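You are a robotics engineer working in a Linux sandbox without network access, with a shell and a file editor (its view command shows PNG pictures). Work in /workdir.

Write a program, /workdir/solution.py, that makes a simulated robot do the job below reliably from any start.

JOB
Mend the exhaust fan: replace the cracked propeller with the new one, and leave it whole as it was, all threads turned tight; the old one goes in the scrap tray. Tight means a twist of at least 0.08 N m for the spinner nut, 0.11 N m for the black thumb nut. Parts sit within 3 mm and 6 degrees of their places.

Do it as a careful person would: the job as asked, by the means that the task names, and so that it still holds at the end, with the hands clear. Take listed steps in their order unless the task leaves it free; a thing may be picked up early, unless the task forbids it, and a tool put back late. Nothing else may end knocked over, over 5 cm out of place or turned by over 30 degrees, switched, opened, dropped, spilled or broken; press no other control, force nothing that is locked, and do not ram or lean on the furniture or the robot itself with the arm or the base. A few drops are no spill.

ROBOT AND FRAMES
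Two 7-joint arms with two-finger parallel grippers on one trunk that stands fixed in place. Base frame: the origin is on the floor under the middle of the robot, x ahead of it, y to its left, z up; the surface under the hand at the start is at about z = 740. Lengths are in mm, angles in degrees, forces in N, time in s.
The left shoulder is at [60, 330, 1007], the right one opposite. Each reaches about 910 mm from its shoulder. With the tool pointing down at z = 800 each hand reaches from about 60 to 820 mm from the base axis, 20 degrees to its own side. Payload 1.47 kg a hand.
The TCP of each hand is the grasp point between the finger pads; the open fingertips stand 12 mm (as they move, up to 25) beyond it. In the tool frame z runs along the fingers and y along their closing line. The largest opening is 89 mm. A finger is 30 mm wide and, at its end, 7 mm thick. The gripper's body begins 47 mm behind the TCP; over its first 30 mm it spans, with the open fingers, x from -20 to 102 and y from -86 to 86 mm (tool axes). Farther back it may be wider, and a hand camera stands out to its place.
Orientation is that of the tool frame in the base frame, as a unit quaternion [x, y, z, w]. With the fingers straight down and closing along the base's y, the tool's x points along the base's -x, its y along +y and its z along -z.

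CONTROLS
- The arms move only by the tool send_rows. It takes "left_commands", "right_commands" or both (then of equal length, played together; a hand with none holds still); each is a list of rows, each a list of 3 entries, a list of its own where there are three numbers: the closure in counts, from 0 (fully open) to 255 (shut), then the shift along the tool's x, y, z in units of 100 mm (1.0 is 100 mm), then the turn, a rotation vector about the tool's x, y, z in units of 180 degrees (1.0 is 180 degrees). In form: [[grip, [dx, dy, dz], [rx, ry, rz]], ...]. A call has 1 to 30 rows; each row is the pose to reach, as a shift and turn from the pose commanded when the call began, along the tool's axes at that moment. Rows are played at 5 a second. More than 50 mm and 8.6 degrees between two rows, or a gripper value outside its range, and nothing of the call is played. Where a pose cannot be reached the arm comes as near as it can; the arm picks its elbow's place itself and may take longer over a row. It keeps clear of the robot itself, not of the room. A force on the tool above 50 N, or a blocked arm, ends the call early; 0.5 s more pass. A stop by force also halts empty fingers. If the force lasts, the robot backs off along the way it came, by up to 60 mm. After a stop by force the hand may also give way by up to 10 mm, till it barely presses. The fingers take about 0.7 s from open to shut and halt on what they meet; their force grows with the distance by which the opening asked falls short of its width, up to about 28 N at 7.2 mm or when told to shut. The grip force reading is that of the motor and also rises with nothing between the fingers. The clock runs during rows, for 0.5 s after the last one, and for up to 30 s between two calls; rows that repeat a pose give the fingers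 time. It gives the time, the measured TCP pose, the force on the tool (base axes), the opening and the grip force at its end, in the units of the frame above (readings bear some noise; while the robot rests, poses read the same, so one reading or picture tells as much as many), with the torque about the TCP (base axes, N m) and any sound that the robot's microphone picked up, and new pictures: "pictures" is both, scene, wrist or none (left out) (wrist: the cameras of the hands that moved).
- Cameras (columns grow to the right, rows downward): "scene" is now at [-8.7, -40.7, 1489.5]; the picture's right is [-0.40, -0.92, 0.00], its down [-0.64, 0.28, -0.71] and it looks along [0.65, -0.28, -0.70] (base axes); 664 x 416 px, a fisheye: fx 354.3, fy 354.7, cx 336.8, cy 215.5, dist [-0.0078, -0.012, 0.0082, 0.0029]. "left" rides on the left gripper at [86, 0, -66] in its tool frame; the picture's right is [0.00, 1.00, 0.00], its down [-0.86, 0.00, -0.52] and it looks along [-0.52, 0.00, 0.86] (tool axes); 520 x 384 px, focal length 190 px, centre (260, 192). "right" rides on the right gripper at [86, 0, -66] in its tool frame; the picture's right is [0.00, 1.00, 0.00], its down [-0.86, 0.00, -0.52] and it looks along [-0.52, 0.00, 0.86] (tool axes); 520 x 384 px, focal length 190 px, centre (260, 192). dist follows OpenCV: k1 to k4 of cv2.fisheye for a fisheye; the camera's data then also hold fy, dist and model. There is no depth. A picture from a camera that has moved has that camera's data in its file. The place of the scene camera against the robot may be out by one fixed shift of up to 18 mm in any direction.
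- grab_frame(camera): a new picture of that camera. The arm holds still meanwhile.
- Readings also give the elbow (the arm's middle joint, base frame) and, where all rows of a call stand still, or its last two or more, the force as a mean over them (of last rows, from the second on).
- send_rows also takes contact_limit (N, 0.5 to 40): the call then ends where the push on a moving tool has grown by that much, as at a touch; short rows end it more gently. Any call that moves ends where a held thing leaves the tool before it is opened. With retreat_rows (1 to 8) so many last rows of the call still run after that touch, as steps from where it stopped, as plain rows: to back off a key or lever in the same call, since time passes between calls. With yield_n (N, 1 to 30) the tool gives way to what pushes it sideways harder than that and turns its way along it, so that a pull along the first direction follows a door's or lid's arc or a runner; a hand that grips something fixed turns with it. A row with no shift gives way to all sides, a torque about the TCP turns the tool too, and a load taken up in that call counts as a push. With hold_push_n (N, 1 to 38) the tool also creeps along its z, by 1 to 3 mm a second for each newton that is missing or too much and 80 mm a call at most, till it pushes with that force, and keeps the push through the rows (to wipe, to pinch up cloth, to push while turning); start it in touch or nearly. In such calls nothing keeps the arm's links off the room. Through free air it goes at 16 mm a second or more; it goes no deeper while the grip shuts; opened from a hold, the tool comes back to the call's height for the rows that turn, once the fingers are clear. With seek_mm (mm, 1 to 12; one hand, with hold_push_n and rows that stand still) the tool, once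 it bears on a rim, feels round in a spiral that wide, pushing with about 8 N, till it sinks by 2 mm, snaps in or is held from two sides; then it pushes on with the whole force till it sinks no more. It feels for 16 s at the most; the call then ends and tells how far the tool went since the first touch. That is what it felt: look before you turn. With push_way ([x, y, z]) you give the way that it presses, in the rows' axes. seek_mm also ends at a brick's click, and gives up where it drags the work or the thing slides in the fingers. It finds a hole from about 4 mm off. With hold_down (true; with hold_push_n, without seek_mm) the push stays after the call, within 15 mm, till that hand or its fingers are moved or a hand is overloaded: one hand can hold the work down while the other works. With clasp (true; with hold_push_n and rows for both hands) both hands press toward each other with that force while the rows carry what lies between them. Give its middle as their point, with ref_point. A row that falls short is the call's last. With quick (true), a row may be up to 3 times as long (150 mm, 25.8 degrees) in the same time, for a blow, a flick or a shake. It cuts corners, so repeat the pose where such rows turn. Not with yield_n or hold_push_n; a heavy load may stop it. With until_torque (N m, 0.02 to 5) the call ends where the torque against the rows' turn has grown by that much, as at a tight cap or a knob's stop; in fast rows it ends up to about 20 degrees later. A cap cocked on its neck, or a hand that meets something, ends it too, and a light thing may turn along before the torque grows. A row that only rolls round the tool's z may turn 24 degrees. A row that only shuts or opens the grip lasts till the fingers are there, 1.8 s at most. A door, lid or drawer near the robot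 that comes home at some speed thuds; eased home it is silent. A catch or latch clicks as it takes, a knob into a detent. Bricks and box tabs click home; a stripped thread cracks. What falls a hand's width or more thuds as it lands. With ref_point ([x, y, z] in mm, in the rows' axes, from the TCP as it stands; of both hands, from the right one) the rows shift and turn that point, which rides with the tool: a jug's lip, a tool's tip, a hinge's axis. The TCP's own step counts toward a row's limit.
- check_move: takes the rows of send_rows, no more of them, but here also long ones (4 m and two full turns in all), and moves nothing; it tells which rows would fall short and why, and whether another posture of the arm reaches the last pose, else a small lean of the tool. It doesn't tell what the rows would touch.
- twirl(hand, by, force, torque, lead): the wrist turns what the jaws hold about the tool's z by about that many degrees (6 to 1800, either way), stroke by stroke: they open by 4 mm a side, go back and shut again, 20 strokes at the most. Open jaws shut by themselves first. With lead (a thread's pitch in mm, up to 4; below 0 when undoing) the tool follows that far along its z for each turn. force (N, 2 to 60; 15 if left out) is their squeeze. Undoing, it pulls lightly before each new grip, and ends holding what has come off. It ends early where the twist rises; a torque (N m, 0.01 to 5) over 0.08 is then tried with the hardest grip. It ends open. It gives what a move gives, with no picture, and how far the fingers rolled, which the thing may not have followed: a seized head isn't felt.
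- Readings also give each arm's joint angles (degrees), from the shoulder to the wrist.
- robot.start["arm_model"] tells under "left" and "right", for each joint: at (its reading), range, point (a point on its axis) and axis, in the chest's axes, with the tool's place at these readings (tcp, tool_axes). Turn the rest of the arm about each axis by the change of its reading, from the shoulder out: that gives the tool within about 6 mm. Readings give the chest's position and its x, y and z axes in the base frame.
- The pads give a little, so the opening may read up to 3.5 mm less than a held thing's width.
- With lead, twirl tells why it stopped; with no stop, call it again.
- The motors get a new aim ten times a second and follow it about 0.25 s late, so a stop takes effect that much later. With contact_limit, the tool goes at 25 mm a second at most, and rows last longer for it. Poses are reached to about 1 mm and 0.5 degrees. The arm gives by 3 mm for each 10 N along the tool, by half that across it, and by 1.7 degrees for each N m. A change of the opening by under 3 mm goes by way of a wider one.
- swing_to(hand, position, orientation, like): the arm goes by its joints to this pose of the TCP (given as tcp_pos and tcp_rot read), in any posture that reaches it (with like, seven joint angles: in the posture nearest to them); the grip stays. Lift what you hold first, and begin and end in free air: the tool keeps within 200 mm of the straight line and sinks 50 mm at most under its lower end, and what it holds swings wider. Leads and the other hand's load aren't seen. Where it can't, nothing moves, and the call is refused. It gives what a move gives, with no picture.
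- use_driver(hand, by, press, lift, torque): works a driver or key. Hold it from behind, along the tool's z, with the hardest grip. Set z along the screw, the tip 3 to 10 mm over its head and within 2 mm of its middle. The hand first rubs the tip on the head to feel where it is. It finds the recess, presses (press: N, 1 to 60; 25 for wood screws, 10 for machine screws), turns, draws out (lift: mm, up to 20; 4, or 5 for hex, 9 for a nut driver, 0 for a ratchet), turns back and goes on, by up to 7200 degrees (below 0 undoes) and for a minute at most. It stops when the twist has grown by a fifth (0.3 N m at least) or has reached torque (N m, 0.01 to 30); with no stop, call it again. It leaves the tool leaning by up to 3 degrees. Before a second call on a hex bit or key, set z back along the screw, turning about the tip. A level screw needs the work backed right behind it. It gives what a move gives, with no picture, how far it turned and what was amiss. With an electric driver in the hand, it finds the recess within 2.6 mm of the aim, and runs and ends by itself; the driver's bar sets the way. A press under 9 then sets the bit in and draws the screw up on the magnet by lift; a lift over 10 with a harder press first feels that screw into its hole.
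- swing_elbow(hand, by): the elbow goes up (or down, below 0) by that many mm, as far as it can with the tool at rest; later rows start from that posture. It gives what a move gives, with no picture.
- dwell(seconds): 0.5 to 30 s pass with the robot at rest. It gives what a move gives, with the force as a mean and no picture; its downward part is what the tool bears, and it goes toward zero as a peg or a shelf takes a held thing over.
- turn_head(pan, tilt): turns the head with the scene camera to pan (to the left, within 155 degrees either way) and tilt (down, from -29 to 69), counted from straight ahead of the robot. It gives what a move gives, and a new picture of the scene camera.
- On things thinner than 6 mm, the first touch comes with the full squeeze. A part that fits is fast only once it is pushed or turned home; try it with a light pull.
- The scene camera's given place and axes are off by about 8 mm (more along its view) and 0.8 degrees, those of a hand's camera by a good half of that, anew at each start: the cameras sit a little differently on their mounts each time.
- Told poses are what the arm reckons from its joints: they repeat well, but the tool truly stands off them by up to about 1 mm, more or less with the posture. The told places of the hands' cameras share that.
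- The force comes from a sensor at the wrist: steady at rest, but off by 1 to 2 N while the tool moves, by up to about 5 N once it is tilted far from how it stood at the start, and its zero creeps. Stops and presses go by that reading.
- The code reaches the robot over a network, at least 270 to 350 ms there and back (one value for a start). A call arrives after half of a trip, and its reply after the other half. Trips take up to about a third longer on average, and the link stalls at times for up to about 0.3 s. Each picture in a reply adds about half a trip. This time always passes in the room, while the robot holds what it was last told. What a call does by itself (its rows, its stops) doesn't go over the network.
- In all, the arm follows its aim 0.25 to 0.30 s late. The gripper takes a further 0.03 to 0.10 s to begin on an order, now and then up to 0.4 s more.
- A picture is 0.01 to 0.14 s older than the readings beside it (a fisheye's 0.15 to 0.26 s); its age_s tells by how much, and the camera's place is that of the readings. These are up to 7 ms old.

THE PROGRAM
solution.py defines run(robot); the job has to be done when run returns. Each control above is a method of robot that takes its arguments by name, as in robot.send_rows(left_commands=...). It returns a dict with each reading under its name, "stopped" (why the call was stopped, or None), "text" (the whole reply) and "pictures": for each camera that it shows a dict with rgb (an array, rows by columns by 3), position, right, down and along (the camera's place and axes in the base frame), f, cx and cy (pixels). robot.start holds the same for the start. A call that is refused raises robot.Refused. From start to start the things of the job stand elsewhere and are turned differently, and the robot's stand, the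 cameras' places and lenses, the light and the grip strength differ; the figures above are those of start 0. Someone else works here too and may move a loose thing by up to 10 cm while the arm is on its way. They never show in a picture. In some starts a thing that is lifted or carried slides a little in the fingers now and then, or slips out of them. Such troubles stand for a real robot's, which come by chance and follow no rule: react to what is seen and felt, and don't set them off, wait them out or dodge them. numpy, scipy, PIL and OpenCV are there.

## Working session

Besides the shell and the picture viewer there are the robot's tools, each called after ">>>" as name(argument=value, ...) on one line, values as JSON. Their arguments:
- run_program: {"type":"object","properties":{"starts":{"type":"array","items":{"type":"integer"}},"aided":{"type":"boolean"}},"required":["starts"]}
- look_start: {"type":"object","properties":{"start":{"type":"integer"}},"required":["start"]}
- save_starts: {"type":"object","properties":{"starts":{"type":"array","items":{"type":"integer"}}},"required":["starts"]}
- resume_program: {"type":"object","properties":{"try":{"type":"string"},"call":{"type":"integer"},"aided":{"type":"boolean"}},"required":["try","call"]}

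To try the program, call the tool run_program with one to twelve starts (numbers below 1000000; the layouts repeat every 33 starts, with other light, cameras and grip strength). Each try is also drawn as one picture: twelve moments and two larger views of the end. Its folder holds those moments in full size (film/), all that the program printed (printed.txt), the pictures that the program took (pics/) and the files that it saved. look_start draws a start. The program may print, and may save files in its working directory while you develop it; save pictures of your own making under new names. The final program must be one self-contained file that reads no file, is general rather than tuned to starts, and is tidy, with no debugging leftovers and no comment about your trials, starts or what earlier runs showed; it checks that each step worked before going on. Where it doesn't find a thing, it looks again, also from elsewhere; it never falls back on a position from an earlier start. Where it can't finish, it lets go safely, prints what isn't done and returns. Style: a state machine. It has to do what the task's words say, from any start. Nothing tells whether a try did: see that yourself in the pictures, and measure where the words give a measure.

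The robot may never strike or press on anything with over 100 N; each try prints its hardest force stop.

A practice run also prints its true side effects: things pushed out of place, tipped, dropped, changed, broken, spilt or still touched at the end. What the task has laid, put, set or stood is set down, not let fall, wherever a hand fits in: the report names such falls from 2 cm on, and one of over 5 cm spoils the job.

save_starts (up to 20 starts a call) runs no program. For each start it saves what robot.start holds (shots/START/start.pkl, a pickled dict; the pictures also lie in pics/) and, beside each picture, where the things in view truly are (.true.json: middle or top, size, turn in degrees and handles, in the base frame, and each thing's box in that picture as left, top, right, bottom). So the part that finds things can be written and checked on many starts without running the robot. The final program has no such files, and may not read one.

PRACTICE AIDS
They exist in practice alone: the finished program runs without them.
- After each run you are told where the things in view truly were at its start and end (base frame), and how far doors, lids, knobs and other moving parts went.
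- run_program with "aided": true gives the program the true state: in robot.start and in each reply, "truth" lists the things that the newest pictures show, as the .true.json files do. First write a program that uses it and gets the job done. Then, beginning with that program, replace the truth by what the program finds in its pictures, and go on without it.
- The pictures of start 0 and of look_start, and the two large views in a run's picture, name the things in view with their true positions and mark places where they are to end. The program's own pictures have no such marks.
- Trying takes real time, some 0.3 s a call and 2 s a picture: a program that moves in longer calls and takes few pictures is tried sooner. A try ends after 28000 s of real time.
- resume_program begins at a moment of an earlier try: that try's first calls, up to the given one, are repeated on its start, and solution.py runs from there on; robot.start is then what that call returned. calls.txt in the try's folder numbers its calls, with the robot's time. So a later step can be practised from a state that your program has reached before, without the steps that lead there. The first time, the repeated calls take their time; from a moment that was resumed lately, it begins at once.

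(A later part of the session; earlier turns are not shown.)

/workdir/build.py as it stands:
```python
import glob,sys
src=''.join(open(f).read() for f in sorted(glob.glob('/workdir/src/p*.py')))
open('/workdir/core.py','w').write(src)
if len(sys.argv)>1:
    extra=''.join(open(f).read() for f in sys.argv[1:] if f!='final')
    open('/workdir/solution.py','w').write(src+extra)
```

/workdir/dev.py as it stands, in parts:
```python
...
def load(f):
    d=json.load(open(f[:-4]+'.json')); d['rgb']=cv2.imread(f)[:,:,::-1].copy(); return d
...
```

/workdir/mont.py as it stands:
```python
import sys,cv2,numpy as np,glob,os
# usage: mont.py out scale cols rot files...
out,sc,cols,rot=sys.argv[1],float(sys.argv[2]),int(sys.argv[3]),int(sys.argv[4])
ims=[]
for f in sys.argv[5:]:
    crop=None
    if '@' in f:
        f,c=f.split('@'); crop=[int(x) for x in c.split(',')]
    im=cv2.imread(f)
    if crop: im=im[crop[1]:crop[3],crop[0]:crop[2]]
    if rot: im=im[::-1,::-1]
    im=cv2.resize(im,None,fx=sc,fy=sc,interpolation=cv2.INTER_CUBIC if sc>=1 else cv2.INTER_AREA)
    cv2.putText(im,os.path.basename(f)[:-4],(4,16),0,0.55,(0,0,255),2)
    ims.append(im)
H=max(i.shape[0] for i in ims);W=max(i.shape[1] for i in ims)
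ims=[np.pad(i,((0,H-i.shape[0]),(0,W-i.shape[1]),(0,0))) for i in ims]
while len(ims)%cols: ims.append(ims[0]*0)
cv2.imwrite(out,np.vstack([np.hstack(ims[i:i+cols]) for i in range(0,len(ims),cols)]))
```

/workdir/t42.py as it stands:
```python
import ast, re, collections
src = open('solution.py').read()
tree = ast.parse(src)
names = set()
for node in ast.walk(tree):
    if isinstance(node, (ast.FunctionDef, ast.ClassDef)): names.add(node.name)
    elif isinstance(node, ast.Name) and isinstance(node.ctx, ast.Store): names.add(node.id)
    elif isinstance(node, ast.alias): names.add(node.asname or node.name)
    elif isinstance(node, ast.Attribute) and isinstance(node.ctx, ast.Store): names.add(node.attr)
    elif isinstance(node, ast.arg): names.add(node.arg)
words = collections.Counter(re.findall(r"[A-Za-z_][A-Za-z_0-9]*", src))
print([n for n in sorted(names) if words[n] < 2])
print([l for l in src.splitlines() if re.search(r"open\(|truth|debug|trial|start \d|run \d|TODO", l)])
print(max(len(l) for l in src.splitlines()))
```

```bash
cd /workdir && awk '$1>=325 && $1<=350' runs/030_start144/log.txt | grep -E "truth|find_part|MEASURE|TROUBLE|FETCH|PICK|->" | sed -E 's/(new|guard|spin|old|tray) [^;]*;? ?//g' | cut -c1-200 | head -50
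```

```text
 325 1033.4 MEASURE left thumb nut0 [462.7 112.3 740.0] ([290.4 120.5 740.0])
 326 1035.7     truth nut 439 118 746 y172.0; nut 289 120 746 y-99.0; fan 646 -11 776 y-91.0
 327 1038.5     truth nut 439 118 746 y172.0; nut 289 120 746 y-99.0; fan 646 -11 776 y-91.0
 327 1038.5     find_part(thumb nut, [462.7 112.3 740.0], 40, ([290.4 120.5 740.0])) -> ([438.96 117.93 740.00] 0.00)
 327 1038.5    -> True
 329 1043.5 PICK left thumb nut0 0.00
 329 1043.5 MEASURE left thumb nut0 [439.0 117.9 740.0] ([290.4 120.5 740.0])
 330 1046.9     truth nut 439 118 746 y172.0; nut 289 120 746 y-99.0; fan 646 -11 776 y-91.0
 331 1049.5     truth nut 439 118 746 y172.0; nut 289 120 746 y-99.0; fan 646 -11 776 y-91.0
 331 1049.5     find_part(thumb nut, [439.0 117.9 740.0], 40, ([290.4 120.5 740.0])) -> ([438.61 118.22 740.00] 0.00)
 331 1049.5    -> True
 332 1052.7     truth nut 505 97 746 y165.0 TILT1; nut 289 120 746 y-99.0; fan 646 -11 776 y-91.0
 332 1052.7     fit_part[pick](thumb nut, [438.6 118.2 740.0]) -> None
 332 1052.7 MEASURE left thumb nut0 [438.6 118.2 740.0] ([290.4 120.5 740.0])
 333 1055.1     truth nut 515 94 746 y166.0; nut 289 120 746 y-99.0; fan 646 -11 776 y-91.0
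 334 1057.8     truth nut 515 94 746 y166.0; nut 289 120 746 y-99.0; fan 646 -11 776 y-91.0
 334 1057.8     find_part(thumb nut, [438.6 118.2 740.0], 40, ([290.4 120.5 740.0])) -> None
 334 1057.8     find_part(thumb nut, [438.6 118.2 740.0], 150, ([290.4 120.5 740.0])) -> None
 335 1061.1     truth nut 515 94 746 y166.0; nut 289 120 746 y-99.0; fan 646 -11 776 y-91.0
 335 1061.1     find_part(thumb nut, [438.6 118.2 740.0], 40, ([290.4 120.5 740.0])) -> None
 335 1061.1     find_part(thumb nut, [438.6 118.2 740.0], 40, ([290.4 120.5 740.0])) -> None
 335 1061.1     find_part(thumb nut, [438.6 118.2 740.0], 150, ([290.4 120.5 740.0])) -> None
 335 1061.1     find_part(thumb nut, [438.6 118.2 740.0], 150, ([290.4 120.5 740.0])) -> ([514.65 93.82 740.00] 0.00)
 335 1061.1 MEASURE left thumb nut0 [514.6 93.8 740.0] ([290.4 120.5 740.0])
 336 1065.3     truth nut 515 94 746 y166.0; nut 289 120 746 y-99.0; fan 646 -11 776 y-91.0
 337 1068.1     truth nut 515 94 746 y166.0; nut 289 120 746 y-99.0; fan 646 -11 776 y-91.0
 337 1068.1     find_part(thumb nut, [514.6 93.8 740.0], 40, ([290.4 120.5 740.0])) -> ([514.88 93.93 740.00] 0.00)
 337 1068.1    -> True
 337 1068.1 TROUBLE pick Trouble('the thumb nut does not stand on the open table')
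 338 1070.5 MEASURE left thumb nut0 [514.9 93.9 740.0] ([290.4 120.5 740.0])
 339 1073.1     truth nut 515 94 746 y166.0; nut 289 120 746 y-99.0; fan 646 -11 776 y-91.0
 340 1076.0     truth nut 515 94 746 y166.0; nut 289 120 746 y-99.0; fan 646 -11 776 y-91.0
 340 1076.0     find_part(thumb nut, [514.9 93.9 740.0], 40, ([290.4 120.5 740.0])) -> ([514.87 94.03 740.00] 0.00)
 340 1076.0    -> True
 340 1076.0 FETCH thumb nut0
 341 1076.0    -> (left,<[514.9 94.0 744.5] 152.6 12>,[0.0 0.0 1.0],12.00)
 347 1096.5     truth nut 515 94 854 y167.0; nut 289 120 746 y-99.0; fan 646 -11 776 y-91.0
 347 1096.5     free_place(([646.1 -11.9 802.0] 134.22), [386.1 -81.9 802.0], 130, (([290.4 120.5 740.0],31),([753.0 -260.1 744.0],96),([752.6 -258.9 744.0],134.90)), f) -> [386.12 -81.92 740.00]
 347 1096.5     free_place(([646.1 -11.9 802.0] 134.22), [386.1 58.1 802.0], 22, (([290.4 120.5 740.0],31),([753.0 -260.1 744.0],96),([752.6 -258.9 744.0],134.90),([386.1 -81.9 740.0],150)), f) -> [39
```

```bash
cd /workdir && python3 - <<'EOF'
import glob,json
for f in sorted(glob.glob('runs/027_start130/pics/*_right.json')):
    d=json.load(open(f)); n=int(f.split('/')[-1][:3])
    if 130<n<230: print(n,[round(x) for x in d['position']],end='; ')
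EOF
```

```text
132 [455, 42, 899]; 133 [673, 3, 999]; 134 [725, 32, 942]; 167 [449, -172, 878]; 168 [776, -244, 994]; 169 [709, 23, 959]; 175 [840, -241, 933]; 179 [839, -240, 918]; 180 [779, -249, 994]; 182 [523, -200, 945]; 183 [541, -317, 945]; 184 [552, -203, 880]; 189 [724, 31, 936]; 200 [725, 32, 935]; 213 [724, 31, 935]; 229 [600, -250, 898]; 
```

```bash
cd /workdir && P=runs/027_start130/pics; ls $P | grep -E "^2[0-5][0-9]_right.png" | tr '\n' ' '; python3 mont.py v/m.png 2 2 0 $P/189_right.png@140,110,380,310 $P/200_right.png@140,110,380,310 $P/213_right.png@140,110,380,310 $(ls $P/2[3-5]?_right.png | sed -n 4p)@140,110,380,310; sed -n 150,200p runs/027_start130/calls.txt | awk '{printf "%s:%s ", $1, $2}'
```

```text
200_right.png 213_right.png 229_right.png 232_right.png 233_right.png 234_right.png 240_right.png 245_right.png 246_right.png 247_right.png 248_right.png 254_right.png 150:502.9 151:504.8 152:509.1 153:511.0 154:514.3 155:517.3 156:518.9 157:525.7 158:527.3 159:532.3 160:533.9 161:536.6 162:538.4 163:540.3 164:543.7 165:546.7 166:548.4 167:552.6 168:554.0 169:571.5 170:573.0 171:574.7 172:577.4 173:579.1 174:581.1 175:584.4 176:587.7 177:589.3 178:598.8 179:600.3 180:606.9 181:608.3 182:611.1 183:612.8 184:614.2 185:618.3 186:621.3 187:623.0 188:624.9 189:627.6 190:629.8 191:633.9 192:636.9 193:639.7 194:641.5 195:644.7 196:646.5 197:648.5 198:652.8 199:654.9 200:658.1 
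```

View /workdir/v/m.png

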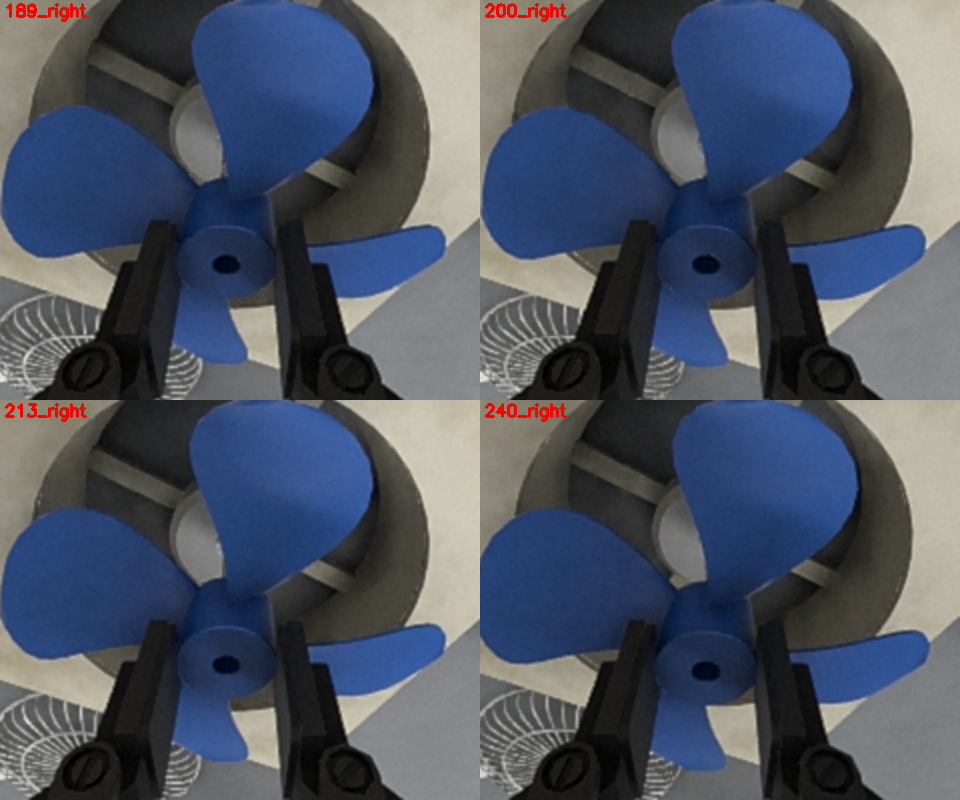

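```bash
cd /workdir && python3 build.py final && python3 t42.py | head -1 && tail -8 solution.py && cp solution.py final_v3.py && rm -rf src_v7 && cp -r src src_v7
```

```text
['abandon', 'guard_off', 'guard_on', 'inspect', 'nuts_off', 'nuts_on', 'propeller_on', 'recover', 'spinner_off', 'spinner_on', 'survey']


def run(robot):
    job, state = Job(robot), State.SURVEY
    while state is not State.DONE:
        state = job.step(state)
    if job.task is State.INSPECT:
        print("The fan is mended.")
```

>>> run_program(starts=[148,149,150,151,152,153,154,155,156,157,158,159])

```text
start 148: the program ran to its end; ended at 1004 s after 329 calls; force stops 0; side effects: none; picture: runs/031_start148/film.png
truly, at the start (base frame, mm): new propeller middle [514.0, -165.0, 753.0], turned 92.0 degrees; small wire guard middle [650.0, 90.0, 817.0], turned -90.0 degrees; spinner nut middle [650.0, 90.0, 801.0], turned -90.0 degrees; black thumb nut middle [564.0, 176.0, 810.0], turned -90.0 degrees; black thumb nut middle [736.0, 4.0, 810.0], turned -90.0 degrees; cracked propeller middle [650.0, 90.0, 780.0], turned -90.0 degrees; scrap top [718.0, -168.0, 744.0], turned -94.0 degrees; exhaust fan middle [650.0, 90.0, 776.0], turned -90.0 degrees
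truly, at the end (base frame, mm): new propeller middle [647.0, 90.0, 780.0], turned 89.0 degrees; small wire guard middle [648.0, 89.0, 817.0], turned -91.0 degrees; black thumb nut middle [563.0, 177.0, 810.0], turned 91.0 degrees; black thumb nut middle [732.0, 2.0, 810.0], turned -112.0 degrees; cracked propeller middle [718.0, -168.0, 757.0], turned -112.0 degrees; scrap top [718.0, -168.0, 744.0], turned -94.0 degrees; red cross screwdriver middle [500.0, -534.0, 811.0], turned -90.0 degrees; tool block middle [500.0, -535.0, 763.0], turned -90.0 degrees; pinion spindle middle [500.0, -630.0, 779.0], turned -90.0 degrees; worm gear middle [590.0, -590.0, 745.0], turned -92.0 degrees; parts block middle [500.0, -665.0, 750.0], turned -90.0 degrees; large spur gear middle [500.0, -690.0, 774.0], turned -90.0 degrees; worm shaft middle [690.0, -591.0, 759.0], turned -90.0 degrees; shaft rest middle [690.0, -590.0, 750.0], turned -90.0 degrees; yellow t-shirt middle [736.0, 500.0, 742.0], its own corners (two of the hem, then the upper outer ends) [[493.0, 650.0, 742.0], [517.0, 318.0, 742.0], [868.0, 257.0, 743.0], [833.0, 760.0, 743.0]], the middle of its top edge [939.0, 515.0, 742.0], 100% lying open
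The fan is mended.

start 149: the program ran to its end; ended at 866 s after 275 calls; force stops 0; side effects: none; picture: runs/031_start149/film.png
truly, at the start (base frame, mm): new propeller middle [478.0, -302.0, 753.0], turned -157.0 degrees; small wire guard middle [600.0, -60.0, 817.0], turned -90.0 degrees; spinner nut middle [600.0, -60.0, 801.0], turned -90.0 degrees; black thumb nut middle [514.0, 26.0, 810.0], turned -90.0 degrees; black thumb nut middle [686.0, -146.0, 810.0], turned -90.0 degrees; cracked propeller middle [600.0, -60.0, 780.0], turned -90.0 degrees; scrap top [712.0, -305.0, 744.0], turned -85.0 degrees; exhaust fan middle [600.0, -60.0, 776.0], turned -90.0 degrees; scrap tray middle [712.0, -305.0, 752.0], turned -85.0 degrees
truly, at the end (base frame, mm): new propeller middle [599.0, -62.0, 780.0], turned -178.0 degrees; small wire guard middle [600.0, -61.0, 817.0], turned -90.0 degrees; black thumb nut middle [512.0, 24.0, 810.0], turned 89.0 degrees; cracked propeller middle [713.0, -304.0, 757.0], turned -114.0 degrees; scrap top [712.0, -305.0, 744.0], turned -85.0 degrees; red cross screwdriver middle [450.0, -684.0, 811.0], turned -90.0 degrees; tool block middle [450.0, -685.0, 763.0], turned -90.0 degrees; yellow t-shirt middle [686.0, 351.0, 742.0], its own corners (two of the hem, then the upper outer ends) [[443.0, 501.0, 742.0], [467.0, 168.0, 742.0], [818.0, 107.0, 743.0], [783.0, 611.0, 743.0]], the middle of its top edge [888.0, 365.0, 742.0], 100% lying open; scrap tray middle [712.0, -305.0, 752.0], turned -85.0 degrees; pinion spindle middle [450.0, -780.0, 779.0], turned -90.0 degrees
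The fan is mended.

start 150: the program ran to its end; ended at 1037 s after 342 calls; force stops 0; side effects: none; picture: runs/031_start150/film.png
truly, at the start (base frame, mm): new propeller middle [448.0, -258.0, 753.0], turned -82.0 degrees; small wire guard middle [600.0, -10.0, 817.0], turned -90.0 degrees; spinner nut middle [600.0, -10.0, 801.0], turned -90.0 degrees; black thumb nut middle [514.0, 76.0, 810.0], turned -90.0 degrees; black thumb nut middle [686.0, -96.0, 810.0], turned -90.0 degrees; cracked propeller middle [600.0, -10.0, 780.0], turned -90.0 degrees; scrap top [713.0, -300.0, 744.0], turned -93.0 degrees; exhaust fan middle [600.0, -10.0, 776.0], turned -90.0 degrees
truly, at the end (base frame, mm): new propeller middle [598.0, -10.0, 780.0], turned -89.0 degrees; small wire guard middle [598.0, -9.0, 817.0], turned -90.0 degrees; spinner nut middle [598.0, -10.0, 801.0], turned 137.0 degrees; black thumb nut middle [512.0, 77.0, 810.0], turned 89.0 degrees; black thumb nut middle [684.0, -96.0, 810.0], turned 91.0 degrees; cracked propeller middle [713.0, -299.0, 757.0], turned -118.0 degrees; scrap top [713.0, -300.0, 744.0], turned -93.0 degrees; red cross screwdriver middle [450.0, -634.0, 811.0], turned -90.0 degrees; tool block middle [450.0, -635.0, 763.0], turned -90.0 degrees; yellow t-shirt middle [686.0, 401.0, 742.0], its own corners (two of the hem, then the upper outer ends) [[443.0, 551.0, 742.0], [467.0, 218.0, 742.0], [818.0, 157.0, 743.0], [783.0, 661.0, 743.0]], the middle of its top edge [888.0, 415.0, 742.0], 100% lying open; pinion spindle middle [450.0, -730.0, 779.0], turned -90.0 degrees; worm gear middle [540.0, -690.0, 745.0], turned -92.0 degrees; scrap tray middle [713.0, -300.0, 752.0], turned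 -93.0 degrees; parts block middle [450.0, -765.0, 750.0], turned -90.0 degrees
Setback, trying to tighten the spinner nut: the spinner nut has left the fingers
Setback, trying to put the guard back: the guard has left the fingers
The fan is mended.

start 151: the program ran to its end; ended at 1085 s after 354 calls; force stops 0; side effects: none; picture: runs/031_start151/film.png
truly, at the start (base frame, mm): new propeller middle [551.0, -211.0, 753.0], turned -59.0 degrees; small wire guard middle [650.0, 40.0, 817.0], turned -90.0 degrees; spinner nut middle [650.0, 40.0, 801.0], turned -90.0 degrees; black thumb nut middle [564.0, 126.0, 810.0], turned -90.0 degrees; black thumb nut middle [736.0, -46.0, 810.0], turned -90.0 degrees; cracked propeller middle [650.0, 40.0, 780.0], turned -90.0 degrees; scrap top [775.0, -224.0, 744.0], turned -87.0 degrees; red cross screwdriver middle [500.0, -584.0, 811.0], turned -90.0 degrees; scrap tray middle [775.0, -224.0, 752.0], turned -87.0 degrees; tool block middle [500.0, -585.0, 763.0], turned -90.0 degrees; exhaust fan middle [650.0, 40.0, 776.0], turned -90.0 degrees
truly, at the end (base frame, mm): new propeller middle [647.0, 37.0, 780.0], turned -90.0 degrees; small wire guard middle [648.0, 37.0, 817.0], turned -91.0 degrees; black thumb nut middle [563.0, 125.0, 810.0], turned 102.0 degrees; black thumb nut middle [731.0, -51.0, 810.0], turned -125.0 degrees; cracked propeller middle [776.0, -224.0, 757.0], turned -114.0 degrees; scrap top [775.0, -224.0, 744.0], turned -87.0 degrees; red cross screwdriver middle [500.0, -584.0, 811.0], turned -90.0 degrees; tool block middle [500.0, -585.0, 763.0], turned -90.0 degrees; worm gear middle [590.0, -640.0, 745.0], turned -92.0 degrees; parts block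 middle [500.0, -715.0, 750.0], turned -90.0 degrees; large spur gear middle [500.0, -740.0, 774.0], turned -90.0 degrees; yellow t-shirt middle [736.0, 450.0, 742.0], its own corners (two of the hem, then the upper outer ends) [[493.0, 600.0, 742.0], [517.0, 268.0, 742.0], [868.0, 207.0, 743.0], [833.0, 710.0, 743.0]], the middle of its top edge [939.0, 465.0, 742.0], 100% lying open
The fan is mended.

start 152: the program ran to its end; ended at 906 s after 282 calls; force stops 0; side effects: none; picture: runs/031_start152/film.png
truly, at the start (base frame, mm): new propeller middle [459.0, -123.0, 753.0], turned -14.0 degrees; small wire guard middle [600.0, 140.0, 817.0], turned -90.0 degrees; spinner nut middle [600.0, 140.0, 801.0], turned -90.0 degrees; black thumb nut middle [514.0, 226.0, 810.0], turned -90.0 degrees; black thumb nut middle [686.0, 54.0, 810.0], turned -90.0 degrees; cracked propeller middle [600.0, 140.0, 780.0], turned -90.0 degrees; scrap top [722.0, -100.0, 744.0], turned -90.0 degrees; exhaust fan middle [600.0, 140.0, 776.0], turned -90.0 degrees
truly, at the end (base frame, mm): new propeller middle [597.0, 140.0, 780.0], turned 0.0 degrees; small wire guard middle [596.0, 140.0, 817.0], turned -91.0 degrees; black thumb nut middle [512.0, 228.0, 810.0], turned 97.0 degrees; black thumb nut middle [681.0, 53.0, 810.0], turned 97.0 degrees; cracked propeller middle [722.0, -99.0, 757.0], turned -112.0 degrees; scrap top [722.0, -100.0, 744.0], turned -90.0 degrees; red cross screwdriver middle [450.0, -484.0, 811.0], turned -90.0 degrees; tool block middle [450.0, -485.0, 763.0], turned -90.0 degrees; pinion spindle middle [450.0, -580.0, 779.0], turned -90.0 degrees; worm gear middle [540.0, -540.0, 745.0], turned -92.0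 degrees; parts block middle [450.0, -615.0, 750.0], turned -90.0 degrees; large spur gear middle [450.0, -640.0, 774.0], turned -90.0 degrees; worm shaft middle [640.0, -541.0, 759.0], turned -90.0 degrees; shaft rest middle [640.0, -540.0, 750.0], turned -90.0 degrees; exhaust fan middle [597.0, 141.0, 776.0], turned -91.0 degrees; lid screw middle [450.0, -730.0, 761.0], turned -90.0 degrees
Setback, trying to undo the spinner nut: the spinner nut has left the fingers
The fan is mended.

start 153: the program ran to its end; ended at 1001 s after 322 calls; force stops 0; side effects: none; picture: runs/031_start153/film.png
truly, at the start (base frame, mm): new propeller middle [427.0, -123.0, 753.0], turned -111.0 degrees; small wire guard middle [650.0, 90.0, 817.0], turned -90.0 degrees; spinner nut middle [650.0, 90.0, 801.0], turned -90.0 degrees; black thumb nut middle [564.0, 176.0, 810.0], turned -90.0 degrees; cracked propeller middle [650.0, 90.0, 780.0], turned -90.0 degrees; scrap top [696.0, -216.0, 744.0], turned -98.0 degrees; exhaust fan middle [650.0, 90.0, 776.0], turned -90.0 degrees; scrap tray middle [696.0, -216.0, 752.0], turned -98.0 degrees; red cross screwdriver middle [500.0, -533.0, 811.0], turned -90.0 degrees
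truly, at the end (base frame, mm): new propeller middle [646.0, 92.0, 780.0], turned -90.0 degrees; small wire guard middle [646.0, 92.0, 817.0], turned -90.0 degrees; black thumb nut middle [560.0, 178.0, 810.0], turned 71.0 degrees; black thumb nut middle [732.0, 5.0, 810.0], turned -110.0 degrees; cracked propeller middle [696.0, -216.0, 757.0], turned -115.0 degrees; scrap top [696.0, -216.0, 744.0], turned -98.0 degrees; red cross screwdriver middle [500.0, -533.0, 811.0], turned -90.0 degrees; tool block middle [500.0, -535.0, 763.0], turned -90.0 degrees; pinion spindle middle [500.0, -630.0, 779.0], turned -90.0 degrees; worm gear middle [590.0, -590.0, 745.0], turned -92.0 degrees; parts block middle [500.0, -665.0, 750.0], turned -90.0 degrees; large spur gear middle [500.0, -690.0, 774.0], turned -90.0 degrees; worm shaft middle [690.0, -590.0, 759.0], turned -90.0 degrees; shaft rest middle [690.0, -590.0, 750.0], turned -90.0 degrees; yellow t-shirt middle [736.0, 501.0, 742.0], its own corners (two of the hem, then the upper outer ends) [[493.0, 651.0, 742.0], [517.0, 318.0, 742.0], [868.0, 257.0, 743.0], [833.0, 761.0, 743.0]], the middle of its top edge [938.0, 515.0, 742.0], 100% lying open; scrap tray middle [696.0, -216.0, 752.0], turned -98.0 degrees
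The fan is mended.

start 154: the program ran to its end; ended at 958 s after 312 calls; force stops 0; side effects: none; picture: runs/031_start154/film.png
truly, at the start (base frame, mm): new propeller middle [409.0, -312.0, 753.0], turned -154.0 degrees; small wire guard middle [600.0, -60.0, 817.0], turned -90.0 degrees; spinner nut middle [600.0, -60.0, 801.0], turned -90.0 degrees; black thumb nut middle [514.0, 26.0, 810.0], turned -90.0 degrees; black thumb nut middle [686.0, -146.0, 810.0], turned -90.0 degrees; cracked propeller middle [600.0, -60.0, 780.0], turned -90.0 degrees; scrap top [704.0, -329.0, 744.0], turned -87.0 degrees; exhaust fan middle [600.0, -60.0, 776.0], turned -90.0 degrees
truly, at the end (base frame, mm): new propeller middle [598.0, -59.0, 780.0], turned -88.0 degrees; small wire guard middle [599.0, -59.0, 817.0], turned -90.0 degrees; black thumb nut middle [512.0, 26.0, 810.0], turned 97.0 degrees; cracked propeller middle [704.0, -327.0, 757.0], turned -116.0 degrees; scrap top [704.0, -329.0, 744.0], turned -87.0 degrees; red cross screwdriver middle [450.0, -684.0, 811.0], turned -90.0 degrees; tool block middle [450.0, -685.0, 763.0], turned -90.0 degrees; yellow t-shirt middle [686.0, 351.0, 742.0], its own corners (two of the hem, then the upper outer ends) [[443.0, 501.0, 742.0], [467.0, 168.0, 742.0], [818.0, 107.0, 743.0], [783.0, 611.0, 743.0]], the middle of its top edge [888.0, 365.0, 742.0], 100% lying open; scrap tray middle [704.0, -329.0, 752.0], turned -87.0 degrees; pinion spindle middle [450.0, -780.0, 779.0], turned -90.0 degrees
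Setback, trying to tighten the thumb nuts: the thumb nut has left the fingers
The fan is mended.

start 155: the program ran to its end; ended at 1049 s after 327 calls; force stops 0; side effects: none; picture: runs/031_start155/film.png
truly, at the start (base frame, mm): new propeller middle [441.0, -227.0, 753.0], turned -91.0 degrees; small wire guard middle [650.0, -60.0, 817.0], turned -90.0 degrees; spinner nut middle [650.0, -60.0, 801.0], turned -90.0 degrees; black thumb nut middle [564.0, 26.0, 810.0], turned -90.0 degrees; black thumb nut middle [736.0, -146.0, 810.0], turned -90.0 degrees; cracked propeller middle [650.0, -60.0, 780.0], turned -90.0 degrees; scrap top [766.0, -342.0, 744.0], turned -80.0 degrees; exhaust fan middle [650.0, -60.0, 776.0], turned -90.0 degrees; scrap tray middle [766.0, -342.0, 752.0], turned -80.0 degrees
truly, at the end (base frame, mm): new propeller middle [646.0, -62.0, 780.0], turned -90.0 degrees; small wire guard middle [646.0, -61.0, 817.0], turned -91.0 degrees; black thumb nut middle [562.0, 26.0, 810.0], turned 92.0 degrees; cracked propeller middle [766.0, -341.0, 757.0], turned -115.0 degrees; scrap top [766.0, -342.0, 744.0], turned -80.0 degrees; red cross screwdriver middle [500.0, -683.0, 811.0], turned -90.0 degrees; tool block middle [500.0, -685.0, 763.0], turned -90.0 degrees; yellow t-shirt middle [736.0, 351.0, 742.0], its own corners (two of the hem, then the upper outer ends) [[493.0, 501.0, 742.0], [517.0, 168.0, 742.0], [868.0, 107.0, 743.0], [833.0, 611.0, 743.0]], the middle of its top edge [938.0, 365.0, 742.0], 100% lying open
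The fan is mended.

start 156: the program ran to its end; ended at 1006 s after 324 calls; force stops 0; side effects: none; picture: runs/031_start156/film.png
truly, at the start (base frame, mm): new propeller middle [558.0, -150.0, 753.0], turned -89.0 degrees; small wire guard middle [650.0, 90.0, 817.0], turned -90.0 degrees; spinner nut middle [650.0, 90.0, 801.0], turned -90.0 degrees; black thumb nut middle [564.0, 176.0, 810.0], turned -90.0 degrees; cracked propeller middle [650.0, 90.0, 780.0], turned -90.0 degrees; scrap top [760.0, -188.0, 744.0], turned -92.0 degrees; red cross screwdriver middle [500.0, -533.0, 811.0], turned -90.0 degrees; scrap tray middle [760.0, -188.0, 752.0], turned -92.0 degrees; tool block middle [500.0, -535.0, 763.0], turned -90.0 degrees; exhaust fan middle [650.0, 90.0, 776.0], turned -90.0 degrees
truly, at the end (base frame, mm): new propeller middle [647.0, 90.0, 780.0], turned -91.0 degrees; small wire guard middle [647.0, 90.0, 817.0], turned -91.0 degrees; black thumb nut middle [562.0, 177.0, 810.0], turned 95.0 degrees; black thumb nut middle [732.0, 3.0, 810.0], turned -126.0 degrees; cracked propeller middle [760.0, -187.0, 757.0], turned -116.0 degrees; scrap top [760.0, -188.0, 744.0], turned -92.0 degrees; red cross screwdriver middle [500.0, -533.0, 811.0], turned -90.0 degrees; tool block middle [500.0, -535.0, 763.0], turned -90.0 degrees; pinion spindle middle [500.0, -630.0, 779.0], turned -90.0 degrees; worm gear middle [590.0, -590.0, 745.0], turned -92.0 degrees; parts block middle [500.0, -665.0, 750.0], turned -90.0 degrees; large spur gear middle [500.0, -690.0, 774.0], turned -90.0 degrees; worm shaft middle [690.0, -590.0, 759.0], turned -90.0 degrees; shaft rest middle [690.0, -590.0, 750.0], turned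 -90.0 degrees; yellow t-shirt middle [736.0, 501.0, 742.0], its own corners (two of the hem, then the upper outer ends) [[493.0, 651.0, 742.0], [517.0, 318.0, 742.0], [868.0, 257.0, 743.0], [833.0, 761.0, 743.0]], the middle of its top edge [938.0, 515.0, 742.0], 100% lying open
The fan is mended.

start 157: the program ran to its end; ended at 1036 s after 323 calls; force stops 0; side effects: none; picture: runs/031_start157/film.png
truly, at the start (base frame, mm): new propeller middle [405.0, -119.0, 753.0], turned 178.0 degrees; small wire guard middle [600.0, 90.0, 817.0], turned -90.0 degrees; spinner nut middle [600.0, 90.0, 801.0], turned -90.0 degrees; black thumb nut middle [514.0, 176.0, 810.0], turned -90.0 degrees; black thumb nut middle [686.0, 4.0, 810.0], turned -90.0 degrees; cracked propeller middle [600.0, 90.0, 780.0], turned -90.0 degrees; scrap top [729.0, -135.0, 744.0], turned -91.0 degrees; exhaust fan middle [600.0, 90.0, 776.0], turned -90.0 degrees; scrap tray middle [729.0, -135.0, 752.0], turned -91.0 degrees; red cross screwdriver middle [450.0, -534.0, 811.0], turned -90.0 degrees
truly, at the end (base frame, mm): new propeller middle [594.0, 91.0, 780.0], turned 180.0 degrees; small wire guard middle [595.0, 91.0, 817.0], turned -91.0 degrees; black thumb nut middle [509.0, 177.0, 810.0], turned 94.0 degrees; black thumb nut middle [680.0, 4.0, 810.0], turned -114.0 degrees; cracked propeller middle [730.0, -134.0, 757.0], turned -112.0 degrees; scrap top [729.0, -135.0, 744.0], turned -91.0 degrees; red cross screwdriver middle [450.0, -534.0, 811.0], turned -90.0 degrees; tool block middle [450.0, -535.0, 763.0], turned -90.0 degrees; pinion spindle middle [450.0, -630.0, 779.0], turned -90.0 degrees; worm gear middle [540.0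, -590.0, 745.0], turned -92.0 degrees; parts block middle [450.0, -665.0, 750.0], turned -90.0 degrees; large spur gear middle [450.0, -690.0, 774.0], turned -90.0 degrees; worm shaft middle [640.0, -590.0, 759.0], turned -90.0 degrees; yellow t-shirt middle [686.0, 501.0, 742.0], its own corners (two of the hem, then the upper outer ends) [[443.0, 651.0, 742.0], [467.0, 318.0, 742.0], [818.0, 257.0, 743.0], [783.0, 761.0, 743.0]], the middle of its top edge [888.0, 515.0, 742.0], 100% lying open; shaft rest middle [640.0, -590.0, 750.0], turned -90.0 degrees; exhaust fan middle [594.0, 90.0, 776.0], turned -91.0 degrees
The fan is mended.

start 158: the program ran to its end; ended at 935 s after 300 calls; force stops 0; side effects: none; picture: runs/031_start158/film.png
truly, at the start (base frame, mm): new propeller middle [423.0, -210.0, 753.0], turned 35.0 degrees; small wire guard middle [600.0, 40.0, 817.0], turned -90.0 degrees; spinner nut middle [600.0, 40.0, 801.0], turned -90.0 degrees; black thumb nut middle [514.0, 126.0, 810.0], turned -90.0 degrees; cracked propeller middle [600.0, 40.0, 780.0], turned -90.0 degrees; scrap top [680.0, -183.0, 744.0], turned -90.0 degrees; exhaust fan middle [600.0, 40.0, 776.0], turned -90.0 degrees; scrap tray middle [680.0, -183.0, 752.0], turned -90.0 degrees; red cross screwdriver middle [450.0, -584.0, 811.0], turned -90.0 degrees; tool block middle [450.0, -585.0, 763.0], turned -90.0 degrees
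truly, at the end (base frame, mm): new propeller middle [598.0, 40.0, 780.0], turned 87.0 degrees; small wire guard middle [599.0, 41.0, 817.0], turned -90.0 degrees; black thumb nut middle [512.0, 126.0, 810.0], turned 90.0 degrees; black thumb nut middle [684.0, -46.0, 810.0], turned 92.0 degrees; cracked propeller middle [680.0, -183.0, 757.0], turned -112.0 degrees; scrap top [680.0, -183.0, 744.0], turned -90.0 degrees; red cross screwdriver middle [450.0, -584.0, 811.0], turned -90.0 degrees; tool block middle [450.0, -585.0, 763.0], turned -90.0 degrees; pinion spindle middle [450.0, -680.0, 779.0], turned -90.0 degrees; worm gear middle [540.0, -640.0, 745.0], turned -92.0 degrees; yellow t-shirt middle [686.0, 451.0, 742.0], its own corners (two of the hem, then the upper outer ends) [[443.0, 601.0, 742.0], [467.0, 268.0, 742.0], [818.0, 207.0, 743.0], [783.0, 711.0, 743.0]], the middle of its top edge [888.0, 465.0, 742.0], 100% lying open; parts block middle [450.0, -715.0, 750.0], turned -90.0 degrees; large spur gear middle [450.0, -740.0, 774.0], turned -90.0 degrees; worm shaft middle [640.0, -640.0, 759.0], turned -90.0 degrees; shaft rest middle [640.0, -640.0, 750.0], turned -90.0 degrees
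Setback, trying to put the cracked propeller in the scrap tray: the cracked propeller has left the fingers
The fan is mended.

start 159: the program ran to its end; ended at 992 s after 314 calls; force stops 0; side effects: none; picture: runs/031_start159/film.png
truly, at the start (base frame, mm): new propeller middle [425.0, -117.0, 753.0], turned -170.0 degrees; small wire guard middle [650.0, 90.0, 817.0], turned -90.0 degrees; spinner nut middle [650.0, 90.0, 801.0], turned -90.0 degrees; black thumb nut middle [564.0, 176.0, 810.0], turned -90.0 degrees; black thumb nut middle [736.0, 4.0, 810.0], turned -90.0 degrees; cracked propeller middle [650.0, 90.0, 780.0], turned -90.0 degrees; scrap top [731.0, -143.0, 744.0], turned -94.0 degrees; exhaust fan middle [650.0, 90.0, 776.0], turned -90.0 degrees; scrap tray middle [731.0, -143.0, 752.0], turned -94.0 degrees; red cross screwdriver middle [500.0, -533.0, 811.0], turned -90.0 degrees
truly, at the end (base frame, mm): new propeller middle [647.0, 90.0, 780.0], turned 180.0 degrees; small wire guard middle [648.0, 90.0, 817.0], turned -90.0 degrees; black thumb nut middle [561.0, 177.0, 810.0], turned 91.0 degrees; black thumb nut middle [733.0, 4.0, 810.0], turned -6.0 degrees; cracked propeller middle [731.0, -141.0, 757.0], turned -110.0 degrees; scrap top [731.0, -143.0, 744.0], turned -94.0 degrees; red cross screwdriver middle [500.0, -533.0, 811.0], turned -90.0 degrees; tool block middle [500.0, -535.0, 763.0], turned -90.0 degrees; pinion spindle middle [500.0, -630.0, 779.0], turned -90.0 degrees; worm gear middle [590.0, -590.0, 745.0], turned -92.0 degrees; parts block middle [500.0, -665.0, 750.0], turned -90.0 degrees; large spur gear middle [500.0, -690.0, 774.0], turned -90.0 degrees; worm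 shaft middle [690.0, -590.0, 759.0], turned -90.0 degrees; shaft rest middle [690.0, -590.0, 750.0], turned -90.0 degrees; yellow t-shirt middle [736.0, 501.0, 742.0], its own corners (two of the hem, then the upper outer ends) [[493.0, 651.0, 742.0], [517.0, 318.0, 742.0], [868.0, 257.0, 743.0], [833.0, 761.0, 743.0]], the middle of its top edge [938.0, 515.0, 742.0], 100% lying open
The fan is mended.
```

```bash
cd /workdir && cat > t44.py <<'EOF'
import glob,sys,cv2,numpy as np
ims=[]
for d in sorted(glob.glob(f'runs/{sys.argv[1]}_start*')):
    f=sorted(glob.glob(d+'/pics/*_left.png')+glob.glob(d+'/pics/*_right.png'),key=lambda f:int(f.split('/')[-1].split('_')[0]))[-1]
    im=cv2.imread(f)[30:260,110:410].copy()
    cv2.putText(im,d[-3:],(4,18),0,0.6,(0,0,255),2); ims.append(im)
cv2.imwrite('v/m.png',np.vstack([np.hstack(ims[i:i+4]) for i in range(0,12,4)]))
EOF
python3 t44.py 031
```

```text
(no output)
```

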